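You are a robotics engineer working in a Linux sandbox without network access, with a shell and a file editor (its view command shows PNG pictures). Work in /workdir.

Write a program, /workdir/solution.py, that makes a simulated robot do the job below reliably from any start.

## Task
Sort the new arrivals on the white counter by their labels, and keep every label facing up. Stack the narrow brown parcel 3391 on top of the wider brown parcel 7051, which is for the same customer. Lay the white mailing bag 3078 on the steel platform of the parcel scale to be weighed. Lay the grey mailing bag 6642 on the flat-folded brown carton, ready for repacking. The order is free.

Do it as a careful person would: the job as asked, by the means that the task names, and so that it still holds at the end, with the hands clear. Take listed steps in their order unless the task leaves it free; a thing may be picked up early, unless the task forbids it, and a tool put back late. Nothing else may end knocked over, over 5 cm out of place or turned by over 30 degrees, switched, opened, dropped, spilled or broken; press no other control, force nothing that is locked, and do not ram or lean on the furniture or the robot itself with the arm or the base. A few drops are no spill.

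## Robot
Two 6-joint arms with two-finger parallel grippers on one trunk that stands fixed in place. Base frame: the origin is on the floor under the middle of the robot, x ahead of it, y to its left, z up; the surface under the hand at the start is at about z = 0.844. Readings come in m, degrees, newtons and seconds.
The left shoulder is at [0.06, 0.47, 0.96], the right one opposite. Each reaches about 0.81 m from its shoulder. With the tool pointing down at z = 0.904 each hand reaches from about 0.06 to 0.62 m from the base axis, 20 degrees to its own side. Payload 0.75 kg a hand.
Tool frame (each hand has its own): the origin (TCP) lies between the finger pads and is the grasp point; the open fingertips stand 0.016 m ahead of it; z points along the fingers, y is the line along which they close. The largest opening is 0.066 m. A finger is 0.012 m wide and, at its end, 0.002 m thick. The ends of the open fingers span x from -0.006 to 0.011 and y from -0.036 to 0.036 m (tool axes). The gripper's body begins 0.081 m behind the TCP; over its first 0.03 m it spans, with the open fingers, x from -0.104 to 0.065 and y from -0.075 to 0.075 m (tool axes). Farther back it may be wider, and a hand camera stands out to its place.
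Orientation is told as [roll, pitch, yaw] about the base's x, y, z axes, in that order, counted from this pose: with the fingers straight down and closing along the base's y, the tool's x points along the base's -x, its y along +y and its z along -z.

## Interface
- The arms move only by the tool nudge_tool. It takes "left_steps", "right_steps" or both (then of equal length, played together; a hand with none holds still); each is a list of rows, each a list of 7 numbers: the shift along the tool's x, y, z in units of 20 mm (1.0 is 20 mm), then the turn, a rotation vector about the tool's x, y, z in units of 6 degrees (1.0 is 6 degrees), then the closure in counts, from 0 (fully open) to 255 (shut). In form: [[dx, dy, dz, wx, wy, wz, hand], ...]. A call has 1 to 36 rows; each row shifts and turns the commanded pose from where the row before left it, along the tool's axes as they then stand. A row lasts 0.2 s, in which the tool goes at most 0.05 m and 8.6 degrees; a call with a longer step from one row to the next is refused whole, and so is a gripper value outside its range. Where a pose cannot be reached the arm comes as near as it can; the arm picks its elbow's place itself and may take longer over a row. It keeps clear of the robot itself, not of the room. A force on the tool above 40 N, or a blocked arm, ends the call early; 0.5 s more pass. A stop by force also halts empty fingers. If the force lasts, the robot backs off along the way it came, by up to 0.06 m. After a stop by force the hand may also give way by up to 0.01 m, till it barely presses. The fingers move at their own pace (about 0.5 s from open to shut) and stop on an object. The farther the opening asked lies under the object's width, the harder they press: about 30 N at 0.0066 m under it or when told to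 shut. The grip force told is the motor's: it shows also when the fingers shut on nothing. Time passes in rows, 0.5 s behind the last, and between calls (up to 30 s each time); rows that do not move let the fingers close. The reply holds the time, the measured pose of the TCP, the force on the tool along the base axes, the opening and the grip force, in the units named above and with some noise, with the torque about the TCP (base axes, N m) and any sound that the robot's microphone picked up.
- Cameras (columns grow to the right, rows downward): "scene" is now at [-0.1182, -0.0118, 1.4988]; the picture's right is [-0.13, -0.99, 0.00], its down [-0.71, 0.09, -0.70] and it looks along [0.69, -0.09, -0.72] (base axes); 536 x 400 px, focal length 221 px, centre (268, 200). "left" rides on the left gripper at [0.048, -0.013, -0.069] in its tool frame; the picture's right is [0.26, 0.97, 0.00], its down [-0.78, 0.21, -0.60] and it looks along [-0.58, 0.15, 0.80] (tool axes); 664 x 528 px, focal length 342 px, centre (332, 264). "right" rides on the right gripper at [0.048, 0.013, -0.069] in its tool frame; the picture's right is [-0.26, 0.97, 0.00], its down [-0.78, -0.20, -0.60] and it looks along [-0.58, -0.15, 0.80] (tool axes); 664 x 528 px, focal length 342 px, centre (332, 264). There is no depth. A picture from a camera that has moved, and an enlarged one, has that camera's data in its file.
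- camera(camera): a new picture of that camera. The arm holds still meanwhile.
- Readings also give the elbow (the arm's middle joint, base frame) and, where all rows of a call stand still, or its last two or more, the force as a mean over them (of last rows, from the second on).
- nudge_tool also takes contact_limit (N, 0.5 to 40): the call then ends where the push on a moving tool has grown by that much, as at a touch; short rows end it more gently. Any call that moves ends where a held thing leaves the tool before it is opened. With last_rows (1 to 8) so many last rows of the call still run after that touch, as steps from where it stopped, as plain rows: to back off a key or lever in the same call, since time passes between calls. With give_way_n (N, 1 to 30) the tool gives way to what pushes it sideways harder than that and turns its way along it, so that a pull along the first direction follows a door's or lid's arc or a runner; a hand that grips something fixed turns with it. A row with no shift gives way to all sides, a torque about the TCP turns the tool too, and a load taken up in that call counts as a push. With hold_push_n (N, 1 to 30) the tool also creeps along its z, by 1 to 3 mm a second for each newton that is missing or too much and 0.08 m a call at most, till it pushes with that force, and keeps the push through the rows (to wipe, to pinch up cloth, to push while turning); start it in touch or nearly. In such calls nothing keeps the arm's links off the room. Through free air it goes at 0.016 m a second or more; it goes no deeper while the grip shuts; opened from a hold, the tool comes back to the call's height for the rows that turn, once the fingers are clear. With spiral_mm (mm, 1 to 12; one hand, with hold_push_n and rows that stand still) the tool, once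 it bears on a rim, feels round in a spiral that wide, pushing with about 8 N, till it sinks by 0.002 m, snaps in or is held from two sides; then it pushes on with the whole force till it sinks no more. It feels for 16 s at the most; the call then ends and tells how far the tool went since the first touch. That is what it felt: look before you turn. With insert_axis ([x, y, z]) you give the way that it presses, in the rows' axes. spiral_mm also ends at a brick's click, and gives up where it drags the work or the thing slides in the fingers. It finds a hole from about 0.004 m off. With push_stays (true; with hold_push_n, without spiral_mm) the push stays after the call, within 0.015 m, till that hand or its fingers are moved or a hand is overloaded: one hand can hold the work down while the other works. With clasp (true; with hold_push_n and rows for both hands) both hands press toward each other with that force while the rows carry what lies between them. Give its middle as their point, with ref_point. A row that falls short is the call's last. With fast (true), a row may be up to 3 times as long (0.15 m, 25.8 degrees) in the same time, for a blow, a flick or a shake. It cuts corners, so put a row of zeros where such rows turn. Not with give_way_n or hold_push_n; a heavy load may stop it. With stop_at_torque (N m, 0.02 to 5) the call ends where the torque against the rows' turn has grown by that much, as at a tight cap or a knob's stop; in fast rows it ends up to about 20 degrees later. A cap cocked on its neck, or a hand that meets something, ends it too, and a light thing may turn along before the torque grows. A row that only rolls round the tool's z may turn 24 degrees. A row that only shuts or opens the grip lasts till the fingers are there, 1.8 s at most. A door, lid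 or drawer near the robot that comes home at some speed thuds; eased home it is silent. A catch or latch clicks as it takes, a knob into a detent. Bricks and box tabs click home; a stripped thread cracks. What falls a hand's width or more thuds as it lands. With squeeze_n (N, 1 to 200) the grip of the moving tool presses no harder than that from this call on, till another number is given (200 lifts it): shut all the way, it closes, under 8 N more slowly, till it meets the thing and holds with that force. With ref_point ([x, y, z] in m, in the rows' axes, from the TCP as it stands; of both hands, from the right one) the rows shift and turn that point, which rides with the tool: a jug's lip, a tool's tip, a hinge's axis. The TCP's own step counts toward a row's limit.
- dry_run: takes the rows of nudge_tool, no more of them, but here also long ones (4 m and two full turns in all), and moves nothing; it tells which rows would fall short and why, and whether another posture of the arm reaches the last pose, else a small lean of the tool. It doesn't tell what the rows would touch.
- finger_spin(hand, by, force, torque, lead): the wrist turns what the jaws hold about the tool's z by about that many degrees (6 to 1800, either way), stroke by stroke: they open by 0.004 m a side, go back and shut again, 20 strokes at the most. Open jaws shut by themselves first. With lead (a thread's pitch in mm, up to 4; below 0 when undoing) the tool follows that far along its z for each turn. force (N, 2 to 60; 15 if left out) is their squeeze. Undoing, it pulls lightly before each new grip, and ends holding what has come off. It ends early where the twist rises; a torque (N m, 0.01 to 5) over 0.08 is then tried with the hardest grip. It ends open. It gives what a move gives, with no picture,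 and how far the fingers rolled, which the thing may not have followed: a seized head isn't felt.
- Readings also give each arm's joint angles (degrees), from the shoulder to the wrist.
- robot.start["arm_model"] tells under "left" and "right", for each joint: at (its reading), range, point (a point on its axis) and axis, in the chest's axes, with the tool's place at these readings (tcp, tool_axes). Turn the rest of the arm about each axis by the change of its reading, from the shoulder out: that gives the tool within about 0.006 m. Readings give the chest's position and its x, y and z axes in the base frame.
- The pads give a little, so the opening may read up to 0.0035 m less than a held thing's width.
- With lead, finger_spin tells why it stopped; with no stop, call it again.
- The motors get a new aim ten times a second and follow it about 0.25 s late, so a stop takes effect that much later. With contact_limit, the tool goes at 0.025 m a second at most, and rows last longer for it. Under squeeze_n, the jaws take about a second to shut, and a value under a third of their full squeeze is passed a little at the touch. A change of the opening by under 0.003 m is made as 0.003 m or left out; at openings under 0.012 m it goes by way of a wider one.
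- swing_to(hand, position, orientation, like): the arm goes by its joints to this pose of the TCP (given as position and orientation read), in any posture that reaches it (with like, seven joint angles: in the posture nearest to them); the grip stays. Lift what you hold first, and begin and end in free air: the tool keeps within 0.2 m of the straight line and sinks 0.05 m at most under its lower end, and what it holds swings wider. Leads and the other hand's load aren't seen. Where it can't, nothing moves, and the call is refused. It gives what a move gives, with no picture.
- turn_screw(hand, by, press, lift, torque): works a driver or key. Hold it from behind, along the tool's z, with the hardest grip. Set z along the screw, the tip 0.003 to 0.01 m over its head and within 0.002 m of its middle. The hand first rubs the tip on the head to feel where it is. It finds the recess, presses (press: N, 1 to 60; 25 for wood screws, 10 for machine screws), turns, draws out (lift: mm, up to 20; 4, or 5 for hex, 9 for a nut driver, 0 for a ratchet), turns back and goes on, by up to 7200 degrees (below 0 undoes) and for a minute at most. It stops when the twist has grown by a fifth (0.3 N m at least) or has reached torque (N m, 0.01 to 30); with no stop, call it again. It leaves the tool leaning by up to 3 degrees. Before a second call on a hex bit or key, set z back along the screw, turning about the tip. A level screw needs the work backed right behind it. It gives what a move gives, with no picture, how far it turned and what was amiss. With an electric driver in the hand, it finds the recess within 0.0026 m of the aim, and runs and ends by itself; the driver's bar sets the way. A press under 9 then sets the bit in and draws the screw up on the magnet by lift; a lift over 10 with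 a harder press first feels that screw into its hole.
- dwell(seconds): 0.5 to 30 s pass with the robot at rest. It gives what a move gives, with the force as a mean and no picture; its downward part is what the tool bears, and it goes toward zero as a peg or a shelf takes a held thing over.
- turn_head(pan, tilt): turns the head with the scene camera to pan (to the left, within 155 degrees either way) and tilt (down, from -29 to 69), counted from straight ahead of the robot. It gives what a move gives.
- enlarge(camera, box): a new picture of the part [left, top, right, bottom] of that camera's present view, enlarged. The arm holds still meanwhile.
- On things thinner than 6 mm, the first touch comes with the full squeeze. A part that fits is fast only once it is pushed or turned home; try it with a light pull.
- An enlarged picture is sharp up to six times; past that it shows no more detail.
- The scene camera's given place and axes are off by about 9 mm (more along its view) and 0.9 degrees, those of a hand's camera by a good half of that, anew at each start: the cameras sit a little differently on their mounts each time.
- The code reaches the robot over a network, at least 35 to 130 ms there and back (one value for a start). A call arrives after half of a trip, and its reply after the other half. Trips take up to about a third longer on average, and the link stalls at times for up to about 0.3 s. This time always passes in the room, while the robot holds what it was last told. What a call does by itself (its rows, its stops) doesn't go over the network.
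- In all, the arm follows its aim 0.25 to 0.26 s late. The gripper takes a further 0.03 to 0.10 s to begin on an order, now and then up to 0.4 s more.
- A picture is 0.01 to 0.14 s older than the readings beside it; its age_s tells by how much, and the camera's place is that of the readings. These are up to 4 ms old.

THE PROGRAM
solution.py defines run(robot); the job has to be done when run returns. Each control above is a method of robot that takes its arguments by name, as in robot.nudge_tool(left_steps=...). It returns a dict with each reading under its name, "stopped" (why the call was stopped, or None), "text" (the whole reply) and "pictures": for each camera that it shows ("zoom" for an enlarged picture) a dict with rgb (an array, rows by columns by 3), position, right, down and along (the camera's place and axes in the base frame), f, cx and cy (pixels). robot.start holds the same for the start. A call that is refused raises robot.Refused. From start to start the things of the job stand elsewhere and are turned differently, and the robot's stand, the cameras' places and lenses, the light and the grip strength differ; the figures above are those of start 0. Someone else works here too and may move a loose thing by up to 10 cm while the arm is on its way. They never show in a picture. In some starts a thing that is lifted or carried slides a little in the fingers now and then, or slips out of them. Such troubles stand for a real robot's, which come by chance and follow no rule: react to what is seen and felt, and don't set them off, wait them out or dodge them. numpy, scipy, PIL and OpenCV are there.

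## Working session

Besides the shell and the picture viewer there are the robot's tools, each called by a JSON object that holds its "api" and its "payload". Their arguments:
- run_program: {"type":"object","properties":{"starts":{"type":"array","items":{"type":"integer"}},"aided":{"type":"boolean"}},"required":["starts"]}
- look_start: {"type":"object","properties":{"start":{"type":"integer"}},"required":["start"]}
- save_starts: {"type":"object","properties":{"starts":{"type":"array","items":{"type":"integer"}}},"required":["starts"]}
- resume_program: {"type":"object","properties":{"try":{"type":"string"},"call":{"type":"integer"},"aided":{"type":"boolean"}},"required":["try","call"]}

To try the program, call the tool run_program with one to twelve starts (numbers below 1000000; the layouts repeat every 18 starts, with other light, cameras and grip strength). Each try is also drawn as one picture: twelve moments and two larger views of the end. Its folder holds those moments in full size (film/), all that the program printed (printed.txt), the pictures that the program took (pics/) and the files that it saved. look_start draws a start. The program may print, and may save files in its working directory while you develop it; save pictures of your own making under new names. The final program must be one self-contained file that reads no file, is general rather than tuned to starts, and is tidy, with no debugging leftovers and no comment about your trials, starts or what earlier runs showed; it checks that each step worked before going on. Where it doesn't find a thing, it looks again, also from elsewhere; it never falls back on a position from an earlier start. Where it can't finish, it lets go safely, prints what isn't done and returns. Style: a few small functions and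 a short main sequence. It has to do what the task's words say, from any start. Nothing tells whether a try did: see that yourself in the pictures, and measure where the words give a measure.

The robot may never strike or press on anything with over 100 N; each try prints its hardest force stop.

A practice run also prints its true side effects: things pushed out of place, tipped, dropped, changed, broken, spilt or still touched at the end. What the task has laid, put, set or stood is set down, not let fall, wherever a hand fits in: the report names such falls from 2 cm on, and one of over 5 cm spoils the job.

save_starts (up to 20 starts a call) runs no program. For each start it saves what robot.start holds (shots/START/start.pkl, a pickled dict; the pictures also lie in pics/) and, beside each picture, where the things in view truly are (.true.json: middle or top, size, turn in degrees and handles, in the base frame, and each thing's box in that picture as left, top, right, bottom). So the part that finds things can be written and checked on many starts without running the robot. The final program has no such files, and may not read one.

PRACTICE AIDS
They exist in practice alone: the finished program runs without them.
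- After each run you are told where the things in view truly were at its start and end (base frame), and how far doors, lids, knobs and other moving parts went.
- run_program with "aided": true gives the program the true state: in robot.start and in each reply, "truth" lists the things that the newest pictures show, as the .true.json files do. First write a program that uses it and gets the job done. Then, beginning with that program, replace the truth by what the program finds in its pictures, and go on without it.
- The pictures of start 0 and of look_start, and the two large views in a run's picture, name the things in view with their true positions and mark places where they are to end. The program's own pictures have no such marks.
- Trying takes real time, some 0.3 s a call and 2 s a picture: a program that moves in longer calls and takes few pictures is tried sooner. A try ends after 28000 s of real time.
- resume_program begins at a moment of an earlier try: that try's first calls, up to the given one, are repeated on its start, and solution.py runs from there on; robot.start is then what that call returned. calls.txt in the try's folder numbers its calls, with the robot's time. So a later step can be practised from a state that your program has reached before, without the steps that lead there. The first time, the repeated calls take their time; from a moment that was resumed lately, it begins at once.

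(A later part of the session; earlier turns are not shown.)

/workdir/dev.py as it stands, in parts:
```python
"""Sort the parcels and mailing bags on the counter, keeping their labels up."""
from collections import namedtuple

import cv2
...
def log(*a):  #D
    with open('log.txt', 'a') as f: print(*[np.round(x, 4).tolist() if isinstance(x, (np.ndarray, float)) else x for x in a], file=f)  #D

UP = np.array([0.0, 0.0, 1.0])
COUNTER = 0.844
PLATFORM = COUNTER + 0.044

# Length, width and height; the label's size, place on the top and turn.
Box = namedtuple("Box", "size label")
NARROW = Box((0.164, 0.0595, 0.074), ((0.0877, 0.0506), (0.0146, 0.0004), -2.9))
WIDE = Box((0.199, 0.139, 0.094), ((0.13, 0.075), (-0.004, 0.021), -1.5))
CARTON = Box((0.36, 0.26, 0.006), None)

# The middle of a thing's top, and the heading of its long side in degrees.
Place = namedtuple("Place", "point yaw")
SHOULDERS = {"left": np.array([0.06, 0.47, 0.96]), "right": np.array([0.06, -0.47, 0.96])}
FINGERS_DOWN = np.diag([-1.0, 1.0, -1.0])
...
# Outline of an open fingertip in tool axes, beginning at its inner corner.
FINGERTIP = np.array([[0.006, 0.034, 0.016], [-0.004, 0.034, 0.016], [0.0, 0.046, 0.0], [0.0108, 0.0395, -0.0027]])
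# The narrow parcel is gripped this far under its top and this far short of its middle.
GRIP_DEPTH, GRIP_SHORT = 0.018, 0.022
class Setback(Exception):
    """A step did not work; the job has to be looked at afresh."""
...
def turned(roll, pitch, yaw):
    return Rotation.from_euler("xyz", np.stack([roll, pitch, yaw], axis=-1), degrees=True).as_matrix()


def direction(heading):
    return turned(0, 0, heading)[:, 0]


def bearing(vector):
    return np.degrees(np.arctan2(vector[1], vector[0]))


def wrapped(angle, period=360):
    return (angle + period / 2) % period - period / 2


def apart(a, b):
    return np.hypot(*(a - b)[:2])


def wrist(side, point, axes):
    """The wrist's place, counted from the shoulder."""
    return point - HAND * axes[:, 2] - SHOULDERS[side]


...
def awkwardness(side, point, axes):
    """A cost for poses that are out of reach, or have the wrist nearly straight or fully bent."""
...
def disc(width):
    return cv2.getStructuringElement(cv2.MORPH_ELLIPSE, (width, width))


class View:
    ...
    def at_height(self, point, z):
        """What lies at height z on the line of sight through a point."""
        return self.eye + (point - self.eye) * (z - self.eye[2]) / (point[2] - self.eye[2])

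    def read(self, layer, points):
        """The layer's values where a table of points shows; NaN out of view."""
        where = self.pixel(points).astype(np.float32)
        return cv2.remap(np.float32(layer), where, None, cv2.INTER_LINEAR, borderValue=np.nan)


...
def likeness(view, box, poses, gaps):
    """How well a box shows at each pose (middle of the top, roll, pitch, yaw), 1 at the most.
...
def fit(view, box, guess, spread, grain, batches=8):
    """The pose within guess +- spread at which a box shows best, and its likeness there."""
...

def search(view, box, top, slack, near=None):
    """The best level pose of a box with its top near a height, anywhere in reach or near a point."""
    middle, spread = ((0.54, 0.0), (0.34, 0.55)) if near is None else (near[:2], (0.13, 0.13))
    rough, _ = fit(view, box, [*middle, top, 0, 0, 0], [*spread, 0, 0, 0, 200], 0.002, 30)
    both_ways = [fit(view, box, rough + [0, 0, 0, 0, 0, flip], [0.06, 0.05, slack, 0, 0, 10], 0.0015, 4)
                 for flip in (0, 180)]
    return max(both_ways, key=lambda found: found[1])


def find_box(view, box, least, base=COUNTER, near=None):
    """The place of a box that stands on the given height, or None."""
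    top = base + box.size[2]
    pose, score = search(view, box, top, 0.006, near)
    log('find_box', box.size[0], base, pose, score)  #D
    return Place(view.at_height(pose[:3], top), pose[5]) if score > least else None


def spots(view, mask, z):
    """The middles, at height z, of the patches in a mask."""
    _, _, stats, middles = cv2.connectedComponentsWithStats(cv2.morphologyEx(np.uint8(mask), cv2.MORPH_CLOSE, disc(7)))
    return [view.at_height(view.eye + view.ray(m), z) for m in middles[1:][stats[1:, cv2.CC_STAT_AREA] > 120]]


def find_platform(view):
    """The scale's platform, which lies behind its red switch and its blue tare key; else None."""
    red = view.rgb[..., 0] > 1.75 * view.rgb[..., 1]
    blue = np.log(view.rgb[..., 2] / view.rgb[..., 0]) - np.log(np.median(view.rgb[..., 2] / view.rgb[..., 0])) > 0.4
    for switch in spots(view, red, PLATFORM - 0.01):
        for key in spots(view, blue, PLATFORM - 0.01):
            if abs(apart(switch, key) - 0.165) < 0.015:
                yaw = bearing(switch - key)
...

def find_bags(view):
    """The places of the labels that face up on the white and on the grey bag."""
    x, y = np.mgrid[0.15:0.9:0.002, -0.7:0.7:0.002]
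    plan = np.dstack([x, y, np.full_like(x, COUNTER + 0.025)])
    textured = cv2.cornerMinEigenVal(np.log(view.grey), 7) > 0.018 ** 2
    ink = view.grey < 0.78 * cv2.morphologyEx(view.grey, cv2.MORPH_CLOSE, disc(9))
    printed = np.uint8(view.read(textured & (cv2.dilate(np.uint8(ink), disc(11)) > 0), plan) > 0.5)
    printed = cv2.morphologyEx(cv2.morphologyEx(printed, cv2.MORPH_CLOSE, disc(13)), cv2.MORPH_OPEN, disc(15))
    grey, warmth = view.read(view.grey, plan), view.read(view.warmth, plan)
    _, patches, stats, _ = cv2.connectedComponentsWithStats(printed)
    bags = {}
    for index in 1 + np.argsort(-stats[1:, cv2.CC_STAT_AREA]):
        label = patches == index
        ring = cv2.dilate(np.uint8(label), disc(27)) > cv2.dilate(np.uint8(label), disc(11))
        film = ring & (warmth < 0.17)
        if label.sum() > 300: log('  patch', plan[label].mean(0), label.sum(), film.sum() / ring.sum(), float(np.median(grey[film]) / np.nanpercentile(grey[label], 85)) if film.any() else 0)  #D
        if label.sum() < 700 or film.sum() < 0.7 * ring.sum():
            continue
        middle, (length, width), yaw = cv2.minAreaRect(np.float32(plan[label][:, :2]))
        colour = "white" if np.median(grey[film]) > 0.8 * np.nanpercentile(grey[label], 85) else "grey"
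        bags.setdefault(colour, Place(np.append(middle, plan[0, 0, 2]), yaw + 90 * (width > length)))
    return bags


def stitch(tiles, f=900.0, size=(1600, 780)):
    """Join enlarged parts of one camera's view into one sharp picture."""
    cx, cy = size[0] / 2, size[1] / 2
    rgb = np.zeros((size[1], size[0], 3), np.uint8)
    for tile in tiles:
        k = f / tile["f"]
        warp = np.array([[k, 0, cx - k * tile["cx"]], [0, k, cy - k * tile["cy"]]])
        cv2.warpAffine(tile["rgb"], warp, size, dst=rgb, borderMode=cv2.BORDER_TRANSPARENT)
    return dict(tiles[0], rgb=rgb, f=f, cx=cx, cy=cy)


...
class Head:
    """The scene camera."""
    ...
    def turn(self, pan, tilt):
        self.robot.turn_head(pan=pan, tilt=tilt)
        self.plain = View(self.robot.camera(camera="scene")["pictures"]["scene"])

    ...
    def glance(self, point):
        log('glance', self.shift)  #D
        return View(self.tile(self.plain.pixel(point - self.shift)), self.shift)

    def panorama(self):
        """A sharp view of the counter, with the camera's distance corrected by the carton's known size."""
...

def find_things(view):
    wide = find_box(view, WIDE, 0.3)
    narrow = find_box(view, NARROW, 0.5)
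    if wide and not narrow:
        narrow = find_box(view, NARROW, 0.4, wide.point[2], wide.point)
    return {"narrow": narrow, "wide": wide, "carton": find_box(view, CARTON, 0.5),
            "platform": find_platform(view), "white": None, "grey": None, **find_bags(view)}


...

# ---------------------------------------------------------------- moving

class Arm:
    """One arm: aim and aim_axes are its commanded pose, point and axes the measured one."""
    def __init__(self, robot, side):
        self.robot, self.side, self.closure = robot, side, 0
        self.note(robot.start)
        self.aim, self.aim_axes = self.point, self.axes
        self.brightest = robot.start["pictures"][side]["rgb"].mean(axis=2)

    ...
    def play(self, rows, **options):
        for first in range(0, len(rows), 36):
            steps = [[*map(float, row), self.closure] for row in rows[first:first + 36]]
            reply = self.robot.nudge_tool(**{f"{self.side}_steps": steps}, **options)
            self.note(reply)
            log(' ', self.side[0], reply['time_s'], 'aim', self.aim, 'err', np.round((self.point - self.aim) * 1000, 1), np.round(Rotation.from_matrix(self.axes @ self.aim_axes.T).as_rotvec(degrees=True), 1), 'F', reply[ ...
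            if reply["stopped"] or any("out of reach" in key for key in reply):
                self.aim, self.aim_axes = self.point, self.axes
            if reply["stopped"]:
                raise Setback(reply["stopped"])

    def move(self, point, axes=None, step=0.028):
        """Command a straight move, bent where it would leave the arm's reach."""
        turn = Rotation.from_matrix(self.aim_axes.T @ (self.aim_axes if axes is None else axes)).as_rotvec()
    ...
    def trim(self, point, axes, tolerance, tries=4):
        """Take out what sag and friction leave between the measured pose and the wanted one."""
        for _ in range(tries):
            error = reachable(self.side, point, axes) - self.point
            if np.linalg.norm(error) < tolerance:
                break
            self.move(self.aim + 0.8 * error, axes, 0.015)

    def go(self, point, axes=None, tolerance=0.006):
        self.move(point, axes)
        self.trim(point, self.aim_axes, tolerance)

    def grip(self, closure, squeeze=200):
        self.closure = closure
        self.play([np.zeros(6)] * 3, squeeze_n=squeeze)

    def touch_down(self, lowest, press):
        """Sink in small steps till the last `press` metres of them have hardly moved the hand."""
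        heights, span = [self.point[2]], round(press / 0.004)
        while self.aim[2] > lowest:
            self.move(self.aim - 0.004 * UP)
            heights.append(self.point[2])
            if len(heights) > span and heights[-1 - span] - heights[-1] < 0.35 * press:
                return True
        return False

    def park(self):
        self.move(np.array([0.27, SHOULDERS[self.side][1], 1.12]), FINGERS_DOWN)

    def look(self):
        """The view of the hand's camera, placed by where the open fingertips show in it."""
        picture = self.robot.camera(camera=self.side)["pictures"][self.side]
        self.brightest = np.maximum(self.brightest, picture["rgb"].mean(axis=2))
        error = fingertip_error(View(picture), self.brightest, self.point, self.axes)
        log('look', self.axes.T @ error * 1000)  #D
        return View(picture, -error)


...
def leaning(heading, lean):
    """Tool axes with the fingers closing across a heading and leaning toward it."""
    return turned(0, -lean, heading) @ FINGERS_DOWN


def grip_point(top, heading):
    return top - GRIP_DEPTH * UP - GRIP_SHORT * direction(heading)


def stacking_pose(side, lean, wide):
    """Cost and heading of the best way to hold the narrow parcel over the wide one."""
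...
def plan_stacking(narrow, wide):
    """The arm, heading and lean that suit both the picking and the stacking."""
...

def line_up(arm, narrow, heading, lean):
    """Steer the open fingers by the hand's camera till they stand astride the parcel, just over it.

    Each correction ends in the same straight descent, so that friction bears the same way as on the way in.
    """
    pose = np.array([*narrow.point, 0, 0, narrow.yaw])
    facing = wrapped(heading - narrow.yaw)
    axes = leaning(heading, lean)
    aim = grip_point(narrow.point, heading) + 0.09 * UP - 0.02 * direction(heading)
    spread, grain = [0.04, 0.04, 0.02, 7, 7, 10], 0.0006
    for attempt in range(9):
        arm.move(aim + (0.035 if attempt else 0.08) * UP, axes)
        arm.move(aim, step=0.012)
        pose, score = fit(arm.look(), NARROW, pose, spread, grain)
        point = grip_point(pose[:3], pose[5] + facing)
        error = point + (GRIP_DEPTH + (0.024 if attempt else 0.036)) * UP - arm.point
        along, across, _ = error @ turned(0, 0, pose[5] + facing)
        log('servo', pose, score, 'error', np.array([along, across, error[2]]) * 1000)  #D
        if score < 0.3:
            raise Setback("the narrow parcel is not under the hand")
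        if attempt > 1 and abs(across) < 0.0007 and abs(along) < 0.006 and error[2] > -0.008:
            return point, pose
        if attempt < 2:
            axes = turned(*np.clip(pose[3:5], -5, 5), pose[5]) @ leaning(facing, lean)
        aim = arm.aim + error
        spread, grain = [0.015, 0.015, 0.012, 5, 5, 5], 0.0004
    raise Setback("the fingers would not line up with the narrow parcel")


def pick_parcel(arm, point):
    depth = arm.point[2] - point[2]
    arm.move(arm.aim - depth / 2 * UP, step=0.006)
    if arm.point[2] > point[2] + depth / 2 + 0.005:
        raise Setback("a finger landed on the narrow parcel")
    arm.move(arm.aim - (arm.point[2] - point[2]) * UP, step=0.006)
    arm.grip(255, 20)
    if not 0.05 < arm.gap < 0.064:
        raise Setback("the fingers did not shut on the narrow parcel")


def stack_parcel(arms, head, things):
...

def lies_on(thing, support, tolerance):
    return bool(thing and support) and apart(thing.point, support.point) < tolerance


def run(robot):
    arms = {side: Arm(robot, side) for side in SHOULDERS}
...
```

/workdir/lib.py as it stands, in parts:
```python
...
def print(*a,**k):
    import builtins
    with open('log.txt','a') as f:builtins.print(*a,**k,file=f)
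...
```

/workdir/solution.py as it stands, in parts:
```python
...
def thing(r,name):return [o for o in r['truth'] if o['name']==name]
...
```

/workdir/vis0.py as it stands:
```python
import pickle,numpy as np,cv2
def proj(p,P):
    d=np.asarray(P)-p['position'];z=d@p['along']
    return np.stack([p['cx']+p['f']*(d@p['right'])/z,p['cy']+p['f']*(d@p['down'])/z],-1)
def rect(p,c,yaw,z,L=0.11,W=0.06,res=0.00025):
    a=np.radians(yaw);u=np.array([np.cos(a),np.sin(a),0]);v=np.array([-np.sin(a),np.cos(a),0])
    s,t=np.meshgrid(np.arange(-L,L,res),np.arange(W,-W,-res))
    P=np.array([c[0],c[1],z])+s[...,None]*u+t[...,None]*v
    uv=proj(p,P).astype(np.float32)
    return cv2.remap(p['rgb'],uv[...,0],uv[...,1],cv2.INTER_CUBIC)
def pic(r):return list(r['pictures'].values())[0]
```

View /workdir/v/bags.png

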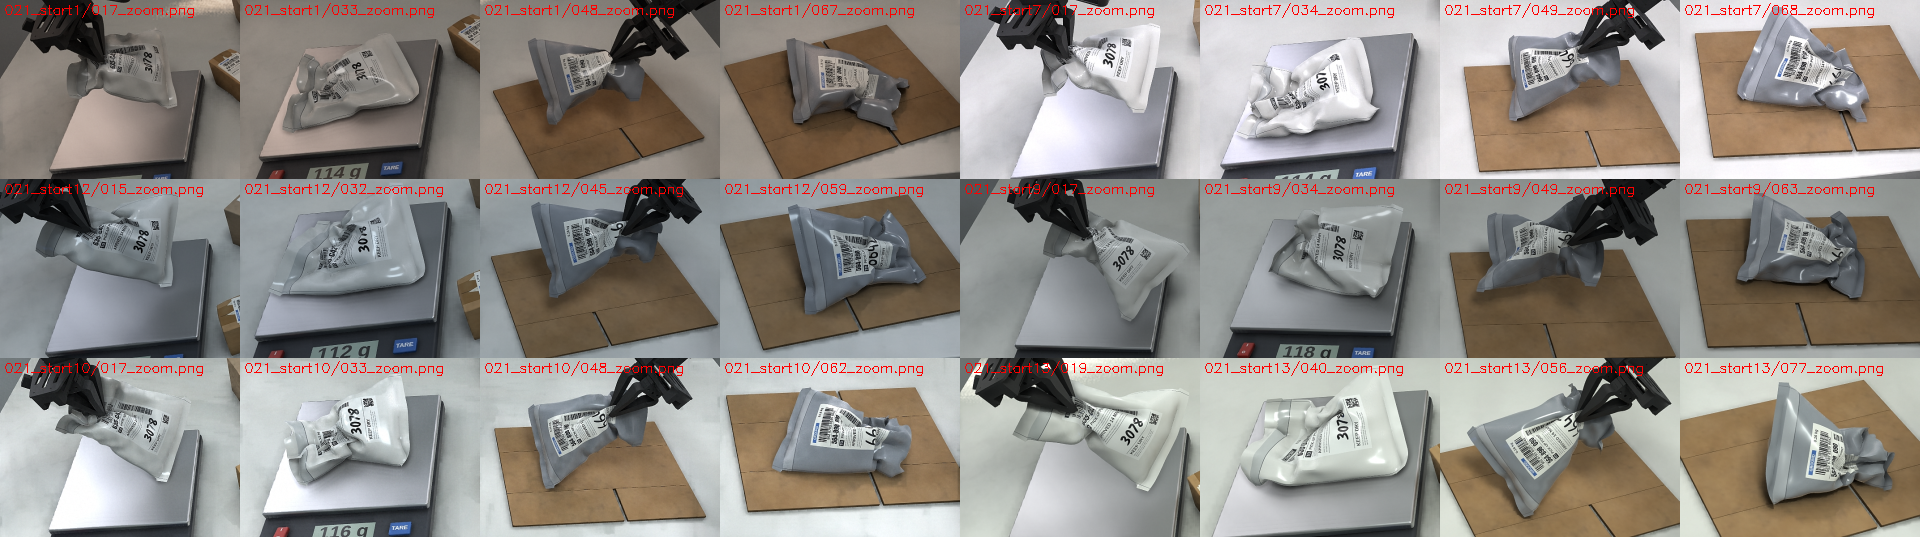

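```bash
cd /workdir && cp dev.py dev_old.py && python3 - <<'EOF'
s=open('dev.py').read()
def rep(a,b):
    global s
    assert s.count(a)==1,(s.count(a),a)
    s=s.replace(a,b)
def between(a,b,new):
    global s
    i=s.index(a);j=s.index(b,i) if b else len(s)
    s=s[:i]+new+s[j:]
rep("from collections import namedtuple\n","from collections import Counter, namedtuple\nfrom contextlib import suppress\n")
rep("[[0.006, 0.034, 0.016], [-0.004, 0.034, 0.016], [0.0, 0.046, 0.0], [0.0108, 0.0395, -0.0027]]","[[0.006, 0.033, 0.016], [-0.004, 0.033, 0.016], [0.0, 0.045, 0.0], [0.0108, 0.0385, -0.0027]]")
between("def search(","def spots(",'''def search(view, box, top, slack, near=None):
    """The best level pose of a box with its top near a height, anywhere in reach or near a point."""
    middle, spread = ((0.54, 0.0), (0.34, 0.55)) if near is None else (near[:2], (0.13, 0.13))
    random = np.random.default_rng(0)
    poses = [*middle, top, 0, 0, 0] + random.uniform(-1, 1, (30, 2000, 6)) * [*spread, 0, 0, 0, 180]
    rough = np.concatenate([likeness(view, box, batch, [0.016]) for batch in poses])
    poses = np.vstack(poses)[np.argsort(-rough)[:200]]
    for stride in np.geomspace(1, 0.15, 12):
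        trials = poses + stride * random.normal(size=(10, *poses.shape)) * [0.012, 0.012, 0, 0, 0, 9]
        trials[0] = poses
        scores = likeness(view, box, np.vstack(trials), (0.004, 0.012)).reshape(len(trials), -1)
        poses = trials[scores.argmax(axis=0), np.arange(len(poses))]
    best = poses[scores.max(axis=0).argmax()]
    both_ways = [fit(view, box, best + [0, 0, 0, 0, 0, flip], [0.05, 0.04, slack, 0, 0, 10], 0.0015, 4)
                 for flip in (0, 180)]
    return max(both_ways, key=lambda found: found[1])


def find_box(view, box, least, bases=(COUNTER,), near=None):
    """The place of a box that stands on one of the given heights, or None."""
    place = None
    for top in np.add(bases, box.size[2]):
        pose, score = search(view, box, top, 0.006, near)
        log('find_box', box.size[0], top, pose, score)  #D
        if score > least:
            place, least = Place(view.at_height(pose[:3], top), pose[5]), score
    return place


''')
between("def find_bags(","def stitch(",'''def printed_patches(view, plan):
    """Masks over a plan of the counter, one for each patch of print, the largest first."""
    textured = cv2.cornerMinEigenVal(np.log(view.grey), 7) > 0.018 ** 2
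    ink = view.grey < 0.78 * cv2.morphologyEx(view.grey, cv2.MORPH_CLOSE, disc(9))
    by_arm = cv2.dilate(np.uint8(np.isnan(view.warmth)), disc(11)) > 0
    printed = np.uint8(view.read(textured & (cv2.dilate(np.uint8(ink), disc(11)) > 0) & ~by_arm, plan) > 0.5)
    printed = cv2.morphologyEx(cv2.morphologyEx(printed, cv2.MORPH_CLOSE, disc(13)), cv2.MORPH_OPEN, disc(13))
    _, patches, stats, _ = cv2.connectedComponentsWithStats(printed)
    areas = stats[1:, cv2.CC_STAT_AREA]
    return [patches == index + 1 for index in np.argsort(-areas) if areas[index] > 400]


def find_bags(view):
    """The places of the labels that face up on the white and on the grey bag, told by the film round them."""
    x, y = np.mgrid[0.15:0.9:0.002, -0.7:0.7:0.002]
    plan = np.dstack([x, y, np.full_like(x, COUNTER + 0.025)])
    grey, warmth = view.read(view.grey, plan), view.read(view.warmth, plan)
    bags = {}
    for label in printed_patches(view, plan):
        ring = cv2.dilate(np.uint8(label), disc(27)) > cv2.dilate(np.uint8(label), disc(11))
        shade = grey / np.nanpercentile(grey[label], 85)
        film = ring & (warmth < 0.17) & (shade > 0.35)
        log('  patch', plan[label].mean(0), label.sum(), film.sum() / ring.sum(), float(np.median(shade[film])) if film.any() else 0, float(np.median(warmth[film]) - np.nanmedian(warmth[label])) if film.any() else 0)  #D
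        if film.sum() > 0.7 * np.isfinite(warmth[ring]).sum() > 0.3 * ring.sum():
            middle, (length, width), yaw = cv2.minAreaRect(np.float32(plan[label][:, :2]))
            colour = "white" if np.median(shade[film]) > 0.8 else "grey"
            bags.setdefault(colour, Place(np.append(middle, plan[0, 0, 2]), yaw + 90 * (width > length)))
    return bags


def find_things(view):
    platform, bags = find_platform(view), find_bags(view)
    for colour, bag in bags.items():
        raised = Place(view.at_height(bag.point, bag.point[2] + PLATFORM - COUNTER), bag.yaw)
        if lies_on(raised, platform, 0.12):
            bags[colour] = raised
    narrow = find_box(view, NARROW, 0.5, (COUNTER, STACKED))
    on_top = narrow and narrow.point[2] > STACKED
    return {"narrow": narrow, "wide": find_box(view, WIDE, 0.3, near=narrow.point if on_top else None),
            "carton": find_box(view, CARTON, 0.5), "platform": platform, "white": None, "grey": None, **bags}


''')
rep("PLATFORM = COUNTER + 0.044\n","PLATFORM = COUNTER + 0.044\n")
rep("CARTON = Box((0.36, 0.26, 0.006), None)\n","CARTON = Box((0.36, 0.26, 0.006), None)\nSTACKED = COUNTER + WIDE.size[2]\n")
rep("def wrist(side,","def lies_on(thing, support, tolerance):\n    return bool(thing and support) and apart(thing.point, support.point) < tolerance\n\n\ndef wrist(side,")
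i=s.rindex("def find_things(view):");j=s.index("# ---------------------------------------------------------------- moving")
s=s[:i]+s[j:]
rep("""        self.robot, self.side, self.closure = robot, side, 0
""","""        self.robot, self.side, self.closure, self.taken_at = robot, side, 0, None
""")
rep('robot.start["pictures"][side]["rgb"].mean(axis=2)','robot.start["pictures"][side]["rgb"].max(axis=2)')
rep('picture["rgb"].mean(axis=2))','picture["rgb"].max(axis=2))')
rep("""            if reply["stopped"]:
                raise Setback(reply["stopped"])
""","""            if reply["stopped"]:
                if "left the tool" in reply["stopped"]:
                    self.taken_at = None
                raise Setback(reply["stopped"])
""")
between("    def grip(self","    def touch_down",'''    def shut(self, squeeze):
        self.closure, self.taken_at = 255, (self.point, self.aim_axes)
        self.play([np.zeros(6)] * 3, squeeze_n=squeeze)

    def open(self):
        self.closure, self.taken_at = 0, None
        self.play([np.zeros(6)] * 3)

''')
rep("""    def park(self):
""",'''    def let_go(self):
        """Put back whatever the hand still holds, open it and lift it clear."""
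        with suppress(Setback):
            if self.taken_at:
                point, axes = self.taken_at
                self.go(np.array([*point[:2], self.point[2]]), axes)
                self.move(point + 0.01 * UP, step=0.01)
                self.touch_down(point[2] - 0.02, 0.008)
        with suppress(Setback):
            self.open()
            self.move(np.array([*self.aim[:2], max(self.aim[2], 1.07)]), step=0.015)

    def park(self):
''')
between("def line_up(",None,'''def line_up(arm, narrow, heading, lean):
    """Steer the open fingers astride the parcel by the hand's camera; gives its place by this arm's readings.

    Each correction ends in the same straight descent, so that friction bears the same way as on the way in.
    """
    pose = np.array([*narrow.point, 0, 0, narrow.yaw])
    facing = wrapped(heading - narrow.yaw)
    axes = leaning(heading, lean)
    aim = grip_point(narrow.point, heading) + 0.09 * UP - 0.02 * direction(heading)
    arm.move(aim + 0.08 * UP, axes)
    arm.look()
    for attempt in range(10):
        arm.move(aim + 0.035 * UP, axes)
        arm.move(aim, step=0.012)
        spread, grain = ([0.04, 0.04, 0.02, 7, 7, 10], 0.0006) if attempt < 2 else ([0.015] * 3 + [5] * 3, 0.0004)
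        pose, score = fit(arm.look(), NARROW, pose, spread, grain)
        if score < 0.3:
            raise Setback("the narrow parcel is not under the hand")
        level = turned(0, 0, pose[5] + facing)
        tips = arm.point + FINGERTIP[0, 2] * arm.axes[:, 2]
        offset = (tips - pose[:3]) @ turned(*pose[3:]) @ turned(0, 0, facing)
        error = [-GRIP_SHORT + FINGERTIP[0, 2] * np.sin(np.radians(lean)), 0, 0.01 if attempt else 0.022] - offset
        log('servo', pose, score, 'error', error * 1000)  #D
        if attempt > 1 and abs(error[0]) < 0.006 and abs(error[1]) < 0.0007 and error[2] > -0.008:
            return Place(tips - level @ offset, pose[5] + facing)
        if attempt < 2:
            axes = turned(*np.clip(pose[3:5], -5, 5), pose[5]) @ leaning(facing, lean)
        aim = arm.aim + level @ error
    raise Setback("the fingers would not line up with the narrow parcel")


def pick_parcel(arm, parcel):
    height = parcel.point[2] - GRIP_DEPTH
    halfway = (arm.point[2] + height) / 2
    arm.move(arm.aim - (arm.point[2] - halfway) * UP, step=0.006)
    if arm.point[2] > halfway + 0.005:
        raise Setback("a finger landed on the narrow parcel")
    arm.move(arm.aim - (arm.point[2] - height) * UP, step=0.006)
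    arm.shut(20)
    if not 0.05 < arm.gap < 0.064:
        raise Setback("the fingers did not shut on the narrow parcel")


def stack_parcel(arms, head, narrow, wide):
    side, heading, lean = plan_stacking(narrow, wide)
    arm = arms[side]
    parcel = line_up(arm, narrow, heading, lean)
    # The same parcel as the head sees it tells how far the head's camera is off.
    seen = find_box(head.glance(parcel.point), NARROW, 0.45, [narrow.point[2] - NARROW.size[2]], parcel.point)
    log('narrow by hand', parcel.point, 'survey', narrow.point, 'glance', *(seen or [None]))  #D
    if lies_on(narrow, seen, 0.015):
        seen = narrow
    if lies_on(parcel, seen or narrow, 0.04):
        head_error = (parcel.point - (seen or narrow).point) * [1, 1, 0]
        head.shift, wide = head.shift + head_error, Place(wide.point + head_error, wide.yaw)
    pick_parcel(arm, parcel)
    # Where the TCP is and how the tool stands, told from the middle of the parcel's top.
    offset = (arm.point - parcel.point) @ turned(0, 0, parcel.yaw)
    hold = turned(0, 0, -parcel.yaw) @ arm.aim_axes
    height = arm.point[2] + STACKED + NARROW.size[2] - narrow.point[2]
    arm.move(arm.aim + 0.04 * UP, step=0.01)
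    arm.go(np.array([*arm.point[:2], height + 0.035]))
    for _ in range(3):
        yaw = turned(0, 0, stacking_pose(side, lean, wide)[1])
        goal = np.array([*(wide.point + yaw @ offset)[:2], height])
        arm.move(goal + (0.03 + arm.aim[2] - arm.point[2]) * UP, yaw @ hold, 0.02)
        arm.trim(goal + 0.03 * UP, yaw @ hold, 0.005)
        seen = find_box(head.glance(wide.point), WIDE, 0.25, near=wide.point)
        log('wide', wide.point, 'glance', *(seen or [None]))  #D
        if not seen or lies_on(wide, seen, 0.015):
            break
        wide = seen
    if apart(arm.point, goal) > 0.035:
        raise Setback("the wide parcel is out of reach")
    arm.move(goal + 0.014 * UP, step=0.008)
    if not arm.touch_down(height - 0.03, 0.008):
        raise Setback("the narrow parcel met nothing to stand on")
    arm.open()
    arm.move(arm.aim + 0.07 * UP - 0.02 * yaw[:, 0], step=0.012)


# ---------------------------------------------------------------- the bags

def pinching_axes(side, point, along):
    """Tool axes that close across a bag's long side, leaning and turned no more than the reach demands."""
    ways = [(awkwardness(side, point + 0.03 * UP, leaning(along + askew, lean)) + lean / 60 + abs(askew) / 20,
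             along + askew, lean) for askew in range(-90, 91, 10) for lean in range(0, 46, 3)]
    log('pinch', along, min(ways))  #D
    return leaning(*min(ways)[1:])


def pinch_bag(arm, head, colour, bag, outset):
    """Pinch up a fold of the bag, `outset` from its middle toward the shoulder; gives the way from there to it."""
    for _ in range(3):
        outward = bearing(bag.point - SHOULDERS[arm.side])
        inward = direction(outward + wrapped(bag.yaw - outward, 180))
        axes = pinching_axes(arm.side, bag.point - outset * inward, bearing(inward))
        point = bag.point - outset * inward - FINGERTIP[0, 2] * axes[:, 2] * [1, 1, 0]
        arm.move(point + 0.12 * UP, axes)
        arm.move(point + 0.05 * UP, step=0.015)
        seen = find_bags(head.glance(bag.point)).get(colour)
        log('bag', bag.point, 'glance', *(seen or [None]))  #D
        if not seen or bag.point[2] > PLATFORM or lies_on(bag, seen, 0.035):
            break
        bag = Place(seen.point, bag.yaw)
    arm.move(point, step=0.01)
    arm.touch_down(point[2] - 0.04, 0.012)
    arm.shut(200)
    return bag, point, inward


def lay_bag(arms, head, colour, bag, target, find_target, outset):
    """Carry a bag clear of all edges, and lower it in an arc that draws its hanging end out flat."""
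    arm = arms["left" if bag.point[1] + target.point[1] > 0 else "right"]
    bag, point, inward = pinch_bag(arm, head, colour, bag, outset)
    axes, sweep = arm.aim_axes, 0.8 * outset * inward
    high = max(point[2] - 0.025, target.point[2]) + 0.21
    arm.move(point + 0.04 * UP + 0.2 * sweep, step=0.012)
    arm.move(np.array([*(point + sweep)[:2], high]), turned(0, -25, 0) @ axes, 0.015)
    if arm.gap < 0.0004 and lies_on(bag, find_bags(head.glance(bag.point)).get(colour), 0.03):
        arm.open()
        raise Setback(f"the fingers missed the {colour} bag")
    for _ in range(3):
        goal = target.point + (point - bag.point) * [1, 1, 0] + 0.008 * inward
        arm.move(goal + 0.185 * UP + sweep, axes, 0.02)
        seen = find_target(head.glance(target.point - [0.04, 0, 0]), target)
        log('target', target.point, 'glance', *(seen or [None]))  #D
        if not seen or lies_on(target, seen, 0.015):
            break
        target = seen
    for height in (0.13, 0.1, 0.065, 0.03):
        arm.move(goal + height * UP + (height / 0.13) ** 2 * sweep, step=0.012)
    arm.touch_down(goal[2] - 0.02, 0.008)
    arm.open()
    arm.move(arm.aim + 0.12 * UP)


# ---------------------------------------------------------------- the job

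# Each thing, what it belongs on, and how far from that one's middle it may lie.
JOBS = {"narrow": ("wide", 0.035), "white": ("platform", 0.055), "grey": ("carton", 0.075)}
WORDS = {"narrow": "parcel 3391 is not stacked on parcel 7051", "white": "bag 3078 is not on the scale",
         "grey": "bag 6642 is not on the folded carton"}


def views(arms, head):
    """Views of the counter: ahead, with the head turned, and from each hand."""
    for pan, tilt in ((0, 47), (20, 44), (-20, 44)):
        head.turn(pan, tilt)
        yield head.panorama()
    for arm in arms.values():
        arm.move(np.array([0.36, 0.45 * SHOULDERS[arm.side][1], 1.2]), FINGERS_DOWN)
        view = arm.look()
        arm.park()
        yield view


def survey(arms, head):
    """Where the things are, with the arms out of the way; None for those that show in no view."""
    for arm in arms.values():
        arm.park()
    things = {}
    for view in views(arms, head):
        things = {name: things.get(name) or place for name, place in find_things(view).items()}
        if all(things.values()):
            break
    for k, v in things.items(): log('THING', k, *(v or [None]))  #D
    return things


def attempt(arms, head, name, thing, support, first):
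    if name == "narrow":
        stack_parcel(arms, head, thing, support)
    elif name == "white":
        lay_bag(arms, head, name, thing, support, lambda view, _: find_platform(view), 0.05 if first else 0.02)
    else:
        lay_bag(arms, head, name, thing, support, lambda view, old: find_box(view, CARTON, 0.3, near=old.point), 0.05 if first else 0.02)


def run(robot):
    arms = {side: Arm(robot, side) for side in SHOULDERS}
    head, attempts, undone = Head(robot), Counter(), list(JOBS)
    for _ in range(16):
        try:
            things = survey(arms, head)
            undone = [name for name, (support, slack) in JOBS.items()
                      if not lies_on(things[name], things[support], slack)]
            doable = [name for name in undone if things[name] and things[JOBS[name][0]] and attempts[name] < 5]
            if not doable:
                break
            name = doable[0]
            attempts[name] += 1
            attempt(arms, head, name, things[name], things[JOBS[name][0]], attempts[name] == 1)
        except (Setback, robot.Refused) as why:
            print(f"Looking again: {why}")
            log('SETBACK', why)  #D
            for arm in arms.values():
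                arm.let_go()
    print("Not done: " + "; ".join(WORDS[name] for name in undone) if undone else "All sorted.")
''')
open('dev.py','w').write(s)
EOF
cat > sum.py <<'EOF'
import sys,glob,re
r=sys.argv[1]
for d in sorted(glob.glob(f'runs/{r}_start*'),key=lambda d:int(d.split('start')[1])):
    L=open(d+'/log.txt').read().splitlines()
    print(d[5:],'|',' / '.join(l[:90] for l in open(d+'/printed.txt').read().splitlines()[:8]),'| servo',sum(l.startswith('servo') for l in L),'pano',sum(l.startswith('panorama') for l in L),'pinch',sum(l.startswith('pinch') for l in L),'maxF',max(sum(float(x)**2 for x in re.search(r'F \[(.*?)\]',l).group(1).split(','))**.5 for l in L if ' F [' in l).__round__())
EOF
cp dev.py solution.py; python3 t6.py 2>&1 | tail -3; python3 -c "import dev"
```

```text
    h=Head(R());th=survey(h);T=D['scene']['truth']
                   ~~~~~~^^^
TypeError: survey() missing 1 required positional argument: 'head'
```

{"api": "run_program", "payload": {"starts": [0,2,3,7]}}

```text
start 0: the program ran to its end; ended at 156 s after 137 calls; force stops 0; side effects: none; picture: runs/022_start0/film.png
truly, at the start (base frame, m): parcel middle [0.368, -0.059, 0.881], turned 175.0 degrees; parcel middle [0.557, -0.042, 0.891], turned -128.0 degrees; mailing bag middle [0.624, 0.198, 0.854]; scale platform top [0.399, 0.23, 0.888], turned -90.0 degrees; mailing bag middle [0.641, -0.33, 0.857]; flat-folded carton middle [0.38, -0.37, 0.847], turned -90.0 degrees; scale tare key middle [0.254, 0.15, 0.877], slid to -0.0 (shut 0.0, open 0.002); parcel scale middle [0.37, 0.23, 0.866], turned -90.0 degrees; scale power switch middle [0.255, 0.315, 0.879], turned to 12.0 degrees (shut -12.0, open 12.0)
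truly, at the end (base frame, m): parcel middle [0.556, -0.043, 0.976], turned 115.0 degrees; parcel middle [0.557, -0.042, 0.891], turned -128.0 degrees; mailing bag middle [0.422, 0.236, 0.913]; scale platform top [0.399, 0.23, 0.888], turned -90.0 degrees; mailing bag middle [0.368, -0.364, 0.876]; flat-folded carton middle [0.38, -0.37, 0.847], turned -90.0 degrees; scale power switch middle [0.255, 0.315, 0.879], turned to 12.0 degrees (shut -12.0, open 12.0); parcel scale middle [0.37, 0.23, 0.866], turned -90.0 degrees; scale tare key middle [0.254, 0.15, 0.877], slid to -0.0 (shut 0.0, open 0.002)
truly, parts that move: scale tare key slides from 0 (shut) to 2 (open) mm: -0 at the start, -0 to -0 on the way, -0 at the end; scale power switch turns from -12 (shut) to 12 (open) degrees: 12 at the start, 12 to 12 on the way, 12 at the end
All sorted.

start 2: the program ran to its end; ended at 225 s after 177 calls; force stops 0; side effects: none; picture: runs/022_start2/film.png
truly, at the start (base frame, m): parcel middle [0.309, -0.114, 0.881], turned 157.0 degrees; parcel middle [0.531, -0.09, 0.891], turned 164.0 degrees; mailing bag middle [0.624, 0.148, 0.854]; scale platform top [0.399, 0.18, 0.888], turned -90.0 degrees; mailing bag middle [0.638, -0.382, 0.855]; flat-folded carton middle [0.413, -0.419, 0.847], turned -85.0 degrees; scale tare key middle [0.254, 0.1, 0.877], slid to -0.0 (shut 0.0, open 0.002); parcel scale middle [0.37, 0.18, 0.866], turned -90.0 degrees; scale power switch middle [0.255, 0.265, 0.879], turned to 12.0 degrees (shut -12.0, open 12.0)
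truly, at the end (base frame, m): parcel middle [0.536, -0.092, 0.976], turned 166.0 degrees; parcel middle [0.531, -0.09, 0.891], turned 164.0 degrees; mailing bag middle [0.414, 0.163, 0.921]; scale platform top [0.399, 0.18, 0.888], turned -90.0 degrees; mailing bag middle [0.421, -0.41, 0.881]; flat-folded carton middle [0.413, -0.419, 0.847], turned -85.0 degrees; scale power switch middle [0.255, 0.265, 0.879], turned to 12.0 degrees (shut -12.0, open 12.0); parcel scale middle [0.37, 0.18, 0.866], turned -90.0 degrees; scale tare key middle [0.254, 0.1, 0.877], slid to -0.0 (shut 0.0, open 0.002)
truly, parts that move: scale tare key slides from 0 (shut) to 2 (open) mm: -0 at the start, -0 to -0 on the way, -0 at the end; scale power switch turns from -12 (shut) to 12 (open) degrees: 12 at the start, 12 to 12 on the way, 12 at the end
Looking again: the fingers missed the grey bag
All sorted.

start 3: the program ran to its end; ended at 291 s after 244 calls; force stops 0; side effects: none; picture: runs/022_start3/film.png
truly, at the start (base frame, m): parcel middle [0.308, 0.119, 0.881], turned -46.0 degrees; parcel middle [0.656, 0.138, 0.891], turned 90.0 degrees; mailing bag middle [0.624, 0.349, 0.854]; scale platform top [0.399, 0.38, 0.888], turned -90.0 degrees; mailing bag middle [0.639, -0.183, 0.854]; flat-folded carton middle [0.421, -0.277, 0.847], turned 114.0 degrees; scale tare key middle [0.254, 0.3, 0.877], slid to -0.0 (shut 0.0, open 0.002); parcel scale middle [0.37, 0.38, 0.866], turned -90.0 degrees; scale power switch middle [0.255, 0.465, 0.879], turned to 12.0 degrees (shut -12.0, open 12.0)
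truly, at the end (base frame, m): parcel middle [0.349, 0.034, 0.881], turned -47.0 degrees; parcel middle [0.656, 0.138, 0.891], turned 90.0 degrees; mailing bag middle [0.407, 0.377, 0.909]; scale platform top [0.399, 0.38, 0.888], turned -90.0 degrees; mailing bag middle [0.412, -0.273, 0.878]; flat-folded carton middle [0.421, -0.277, 0.847], turned 114.0 degrees; scale power switch middle [0.255, 0.465, 0.879], turned to 12.0 degrees (shut -12.0, open 12.0); parcel scale middle [0.37, 0.38, 0.866], turned -90.0 degrees; scale tare key middle [0.254, 0.3, 0.877], slid to -0.0 (shut 0.0, open 0.002)
truly, parts that move: scale tare key slides from 0 (shut) to 2 (open) mm: -0 at the start, -0 to -0 on the way, -0 at the end; scale power switch turns from -12 (shut) to 12 (open) degrees: 12 at the start, 12 to 12 on the way, 12 at the end
Looking again: stopped in row 4 (left hand): the held thing left the tool; the commanded pose is now the measured one
Looking again: the narrow parcel is not under the hand
Looking again: a finger landed on the narrow parcel
Looking again: a finger landed on the narrow parcel
Looking again: the fingers would not line up with the narrow parcel
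Not done: parcel 3391 is not stacked on parcel 7051

start 7: the program ran to its end; ended at 595 s after 423 calls; force stops 7, the hardest at 40 N; side effects: none; picture: runs/022_start7/film.png
truly, at the start (base frame, m): parcel middle [0.403, 0.067, 0.881], turned -96.0 degrees; parcel middle [0.655, 0.071, 0.891], turned 1.0 degrees; mailing bag middle [0.624, 0.299, 0.854]; scale platform top [0.399, 0.33, 0.888], turned -90.0 degrees; mailing bag middle [0.638, -0.232, 0.855]; flat-folded carton middle [0.392, -0.323, 0.847], turned -94.0 degrees; scale tare key middle [0.254, 0.25, 0.877], slid to -0.0 (shut 0.0, open 0.002); parcel scale middle [0.37, 0.33, 0.866], turned -90.0 degrees; scale power switch middle [0.255, 0.415, 0.879], turned to 12.0 degrees (shut -12.0, open 12.0)
truly, at the end (base frame, m): parcel middle [0.659, 0.082, 0.976], turned -143.0 degrees; parcel middle [0.674, 0.075, 0.891], turned 7.0 degrees; mailing bag middle [0.418, 0.341, 0.915]; scale platform top [0.399, 0.33, 0.888], turned -90.0 degrees; mailing bag middle [0.648, -0.238, 0.874]; flat-folded carton middle [0.392, -0.323, 0.847], turned -94.0 degrees; scale power switch middle [0.255, 0.415, 0.879], turned to 12.0 degrees (shut -12.0, open 12.0); parcel scale middle [0.37, 0.33, 0.866], turned -90.0 degrees; scale tare key middle [0.254, 0.25, 0.877], slid to -0.0 (shut 0.0, open 0.002)
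truly, parts that move: scale tare key slides from 0 (shut) to 2 (open) mm: -0 at the start, -0 to -0 on the way, -0 at the end; scale power switch turns from -12 (shut) to 12 (open) degrees: 12 at the start, 12 to 12 on the way, 12 at the end
Looking again: stopped in row 3 (right hand): the force on the tool passed its limit at 40 N (the readings are from after the stop); the commanded pose is now the measured one
Looking again: stopped in row 4 (right hand): the force on the tool passed its limit at 40 N (the readings are from after the stop); the commanded pose is now the measured one
Looking again: stopped in row 3 (right hand): the force on the tool passed its limit at 40 N (the readings are from after the stop); the commanded pose is now the measured one
Looking again: stopped in row 13 (left hand): the force on the tool passed its limit at 40 N (the readings are from after the stop); the commanded pose is now the measured one
Looking again: stopped in row 19 (left hand): the force on the tool passed its limit at 40 N (the readings are from after the stop); the commanded pose is now the measured one
Looking again: stopped in row 4 (left hand): the force on the tool passed its limit at 40 N (the readings are from after the stop); the commanded pose is now the measured one
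Looking again: stopped in row 17 (left hand): the force on the tool passed its limit at 40 N (the readings are from after the stop); the commanded pose is now the measured one
Not done: bag 3078 is not on the scale; bag 6642 is not on the folded carton
```

```bash
cd /workdir && python3 sum.py 022
```

```text
022_start0 | All sorted. | servo 3 pano 6 pinch 2 maxF 39
022_start2 | Looking again: the fingers missed the grey bag / All sorted. | servo 3 pano 6 pinch 4 maxF 33
022_start3 | Looking again: stopped in row 4 (left hand): the held thing left the tool; the commanded p / Looking again: the narrow parcel is not under the hand / Looking again: a finger landed on the narrow parcel / Looking again: a finger landed on the narrow parcel / Looking again: the fingers would not line up with the narrow parcel / Not done: parcel 3391 is not stacked on parcel 7051 | servo 21 pano 9 pinch 2 maxF 36
022_start7 | Looking again: stopped in row 3 (right hand): the force on the tool passed its limit at 40 / Looking again: stopped in row 4 (right hand): the force on the tool passed its limit at 40 / Looking again: stopped in row 3 (right hand): the force on the tool passed its limit at 40 / Looking again: stopped in row 13 (left hand): the force on the tool passed its limit at 40 / Looking again: stopped in row 19 (left hand): the force on the tool passed its limit at 40 / Looking again: stopped in row 4 (left hand): the force on the tool passed its limit at 40  / Looking again: stopped in row 17 (left hand): the force on the tool passed its limit at 40 / Not done: bag 3078 is not on the scale; bag 6642 is not on the folded carton | servo 3 pano 20 pinch 8 maxF 40
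```

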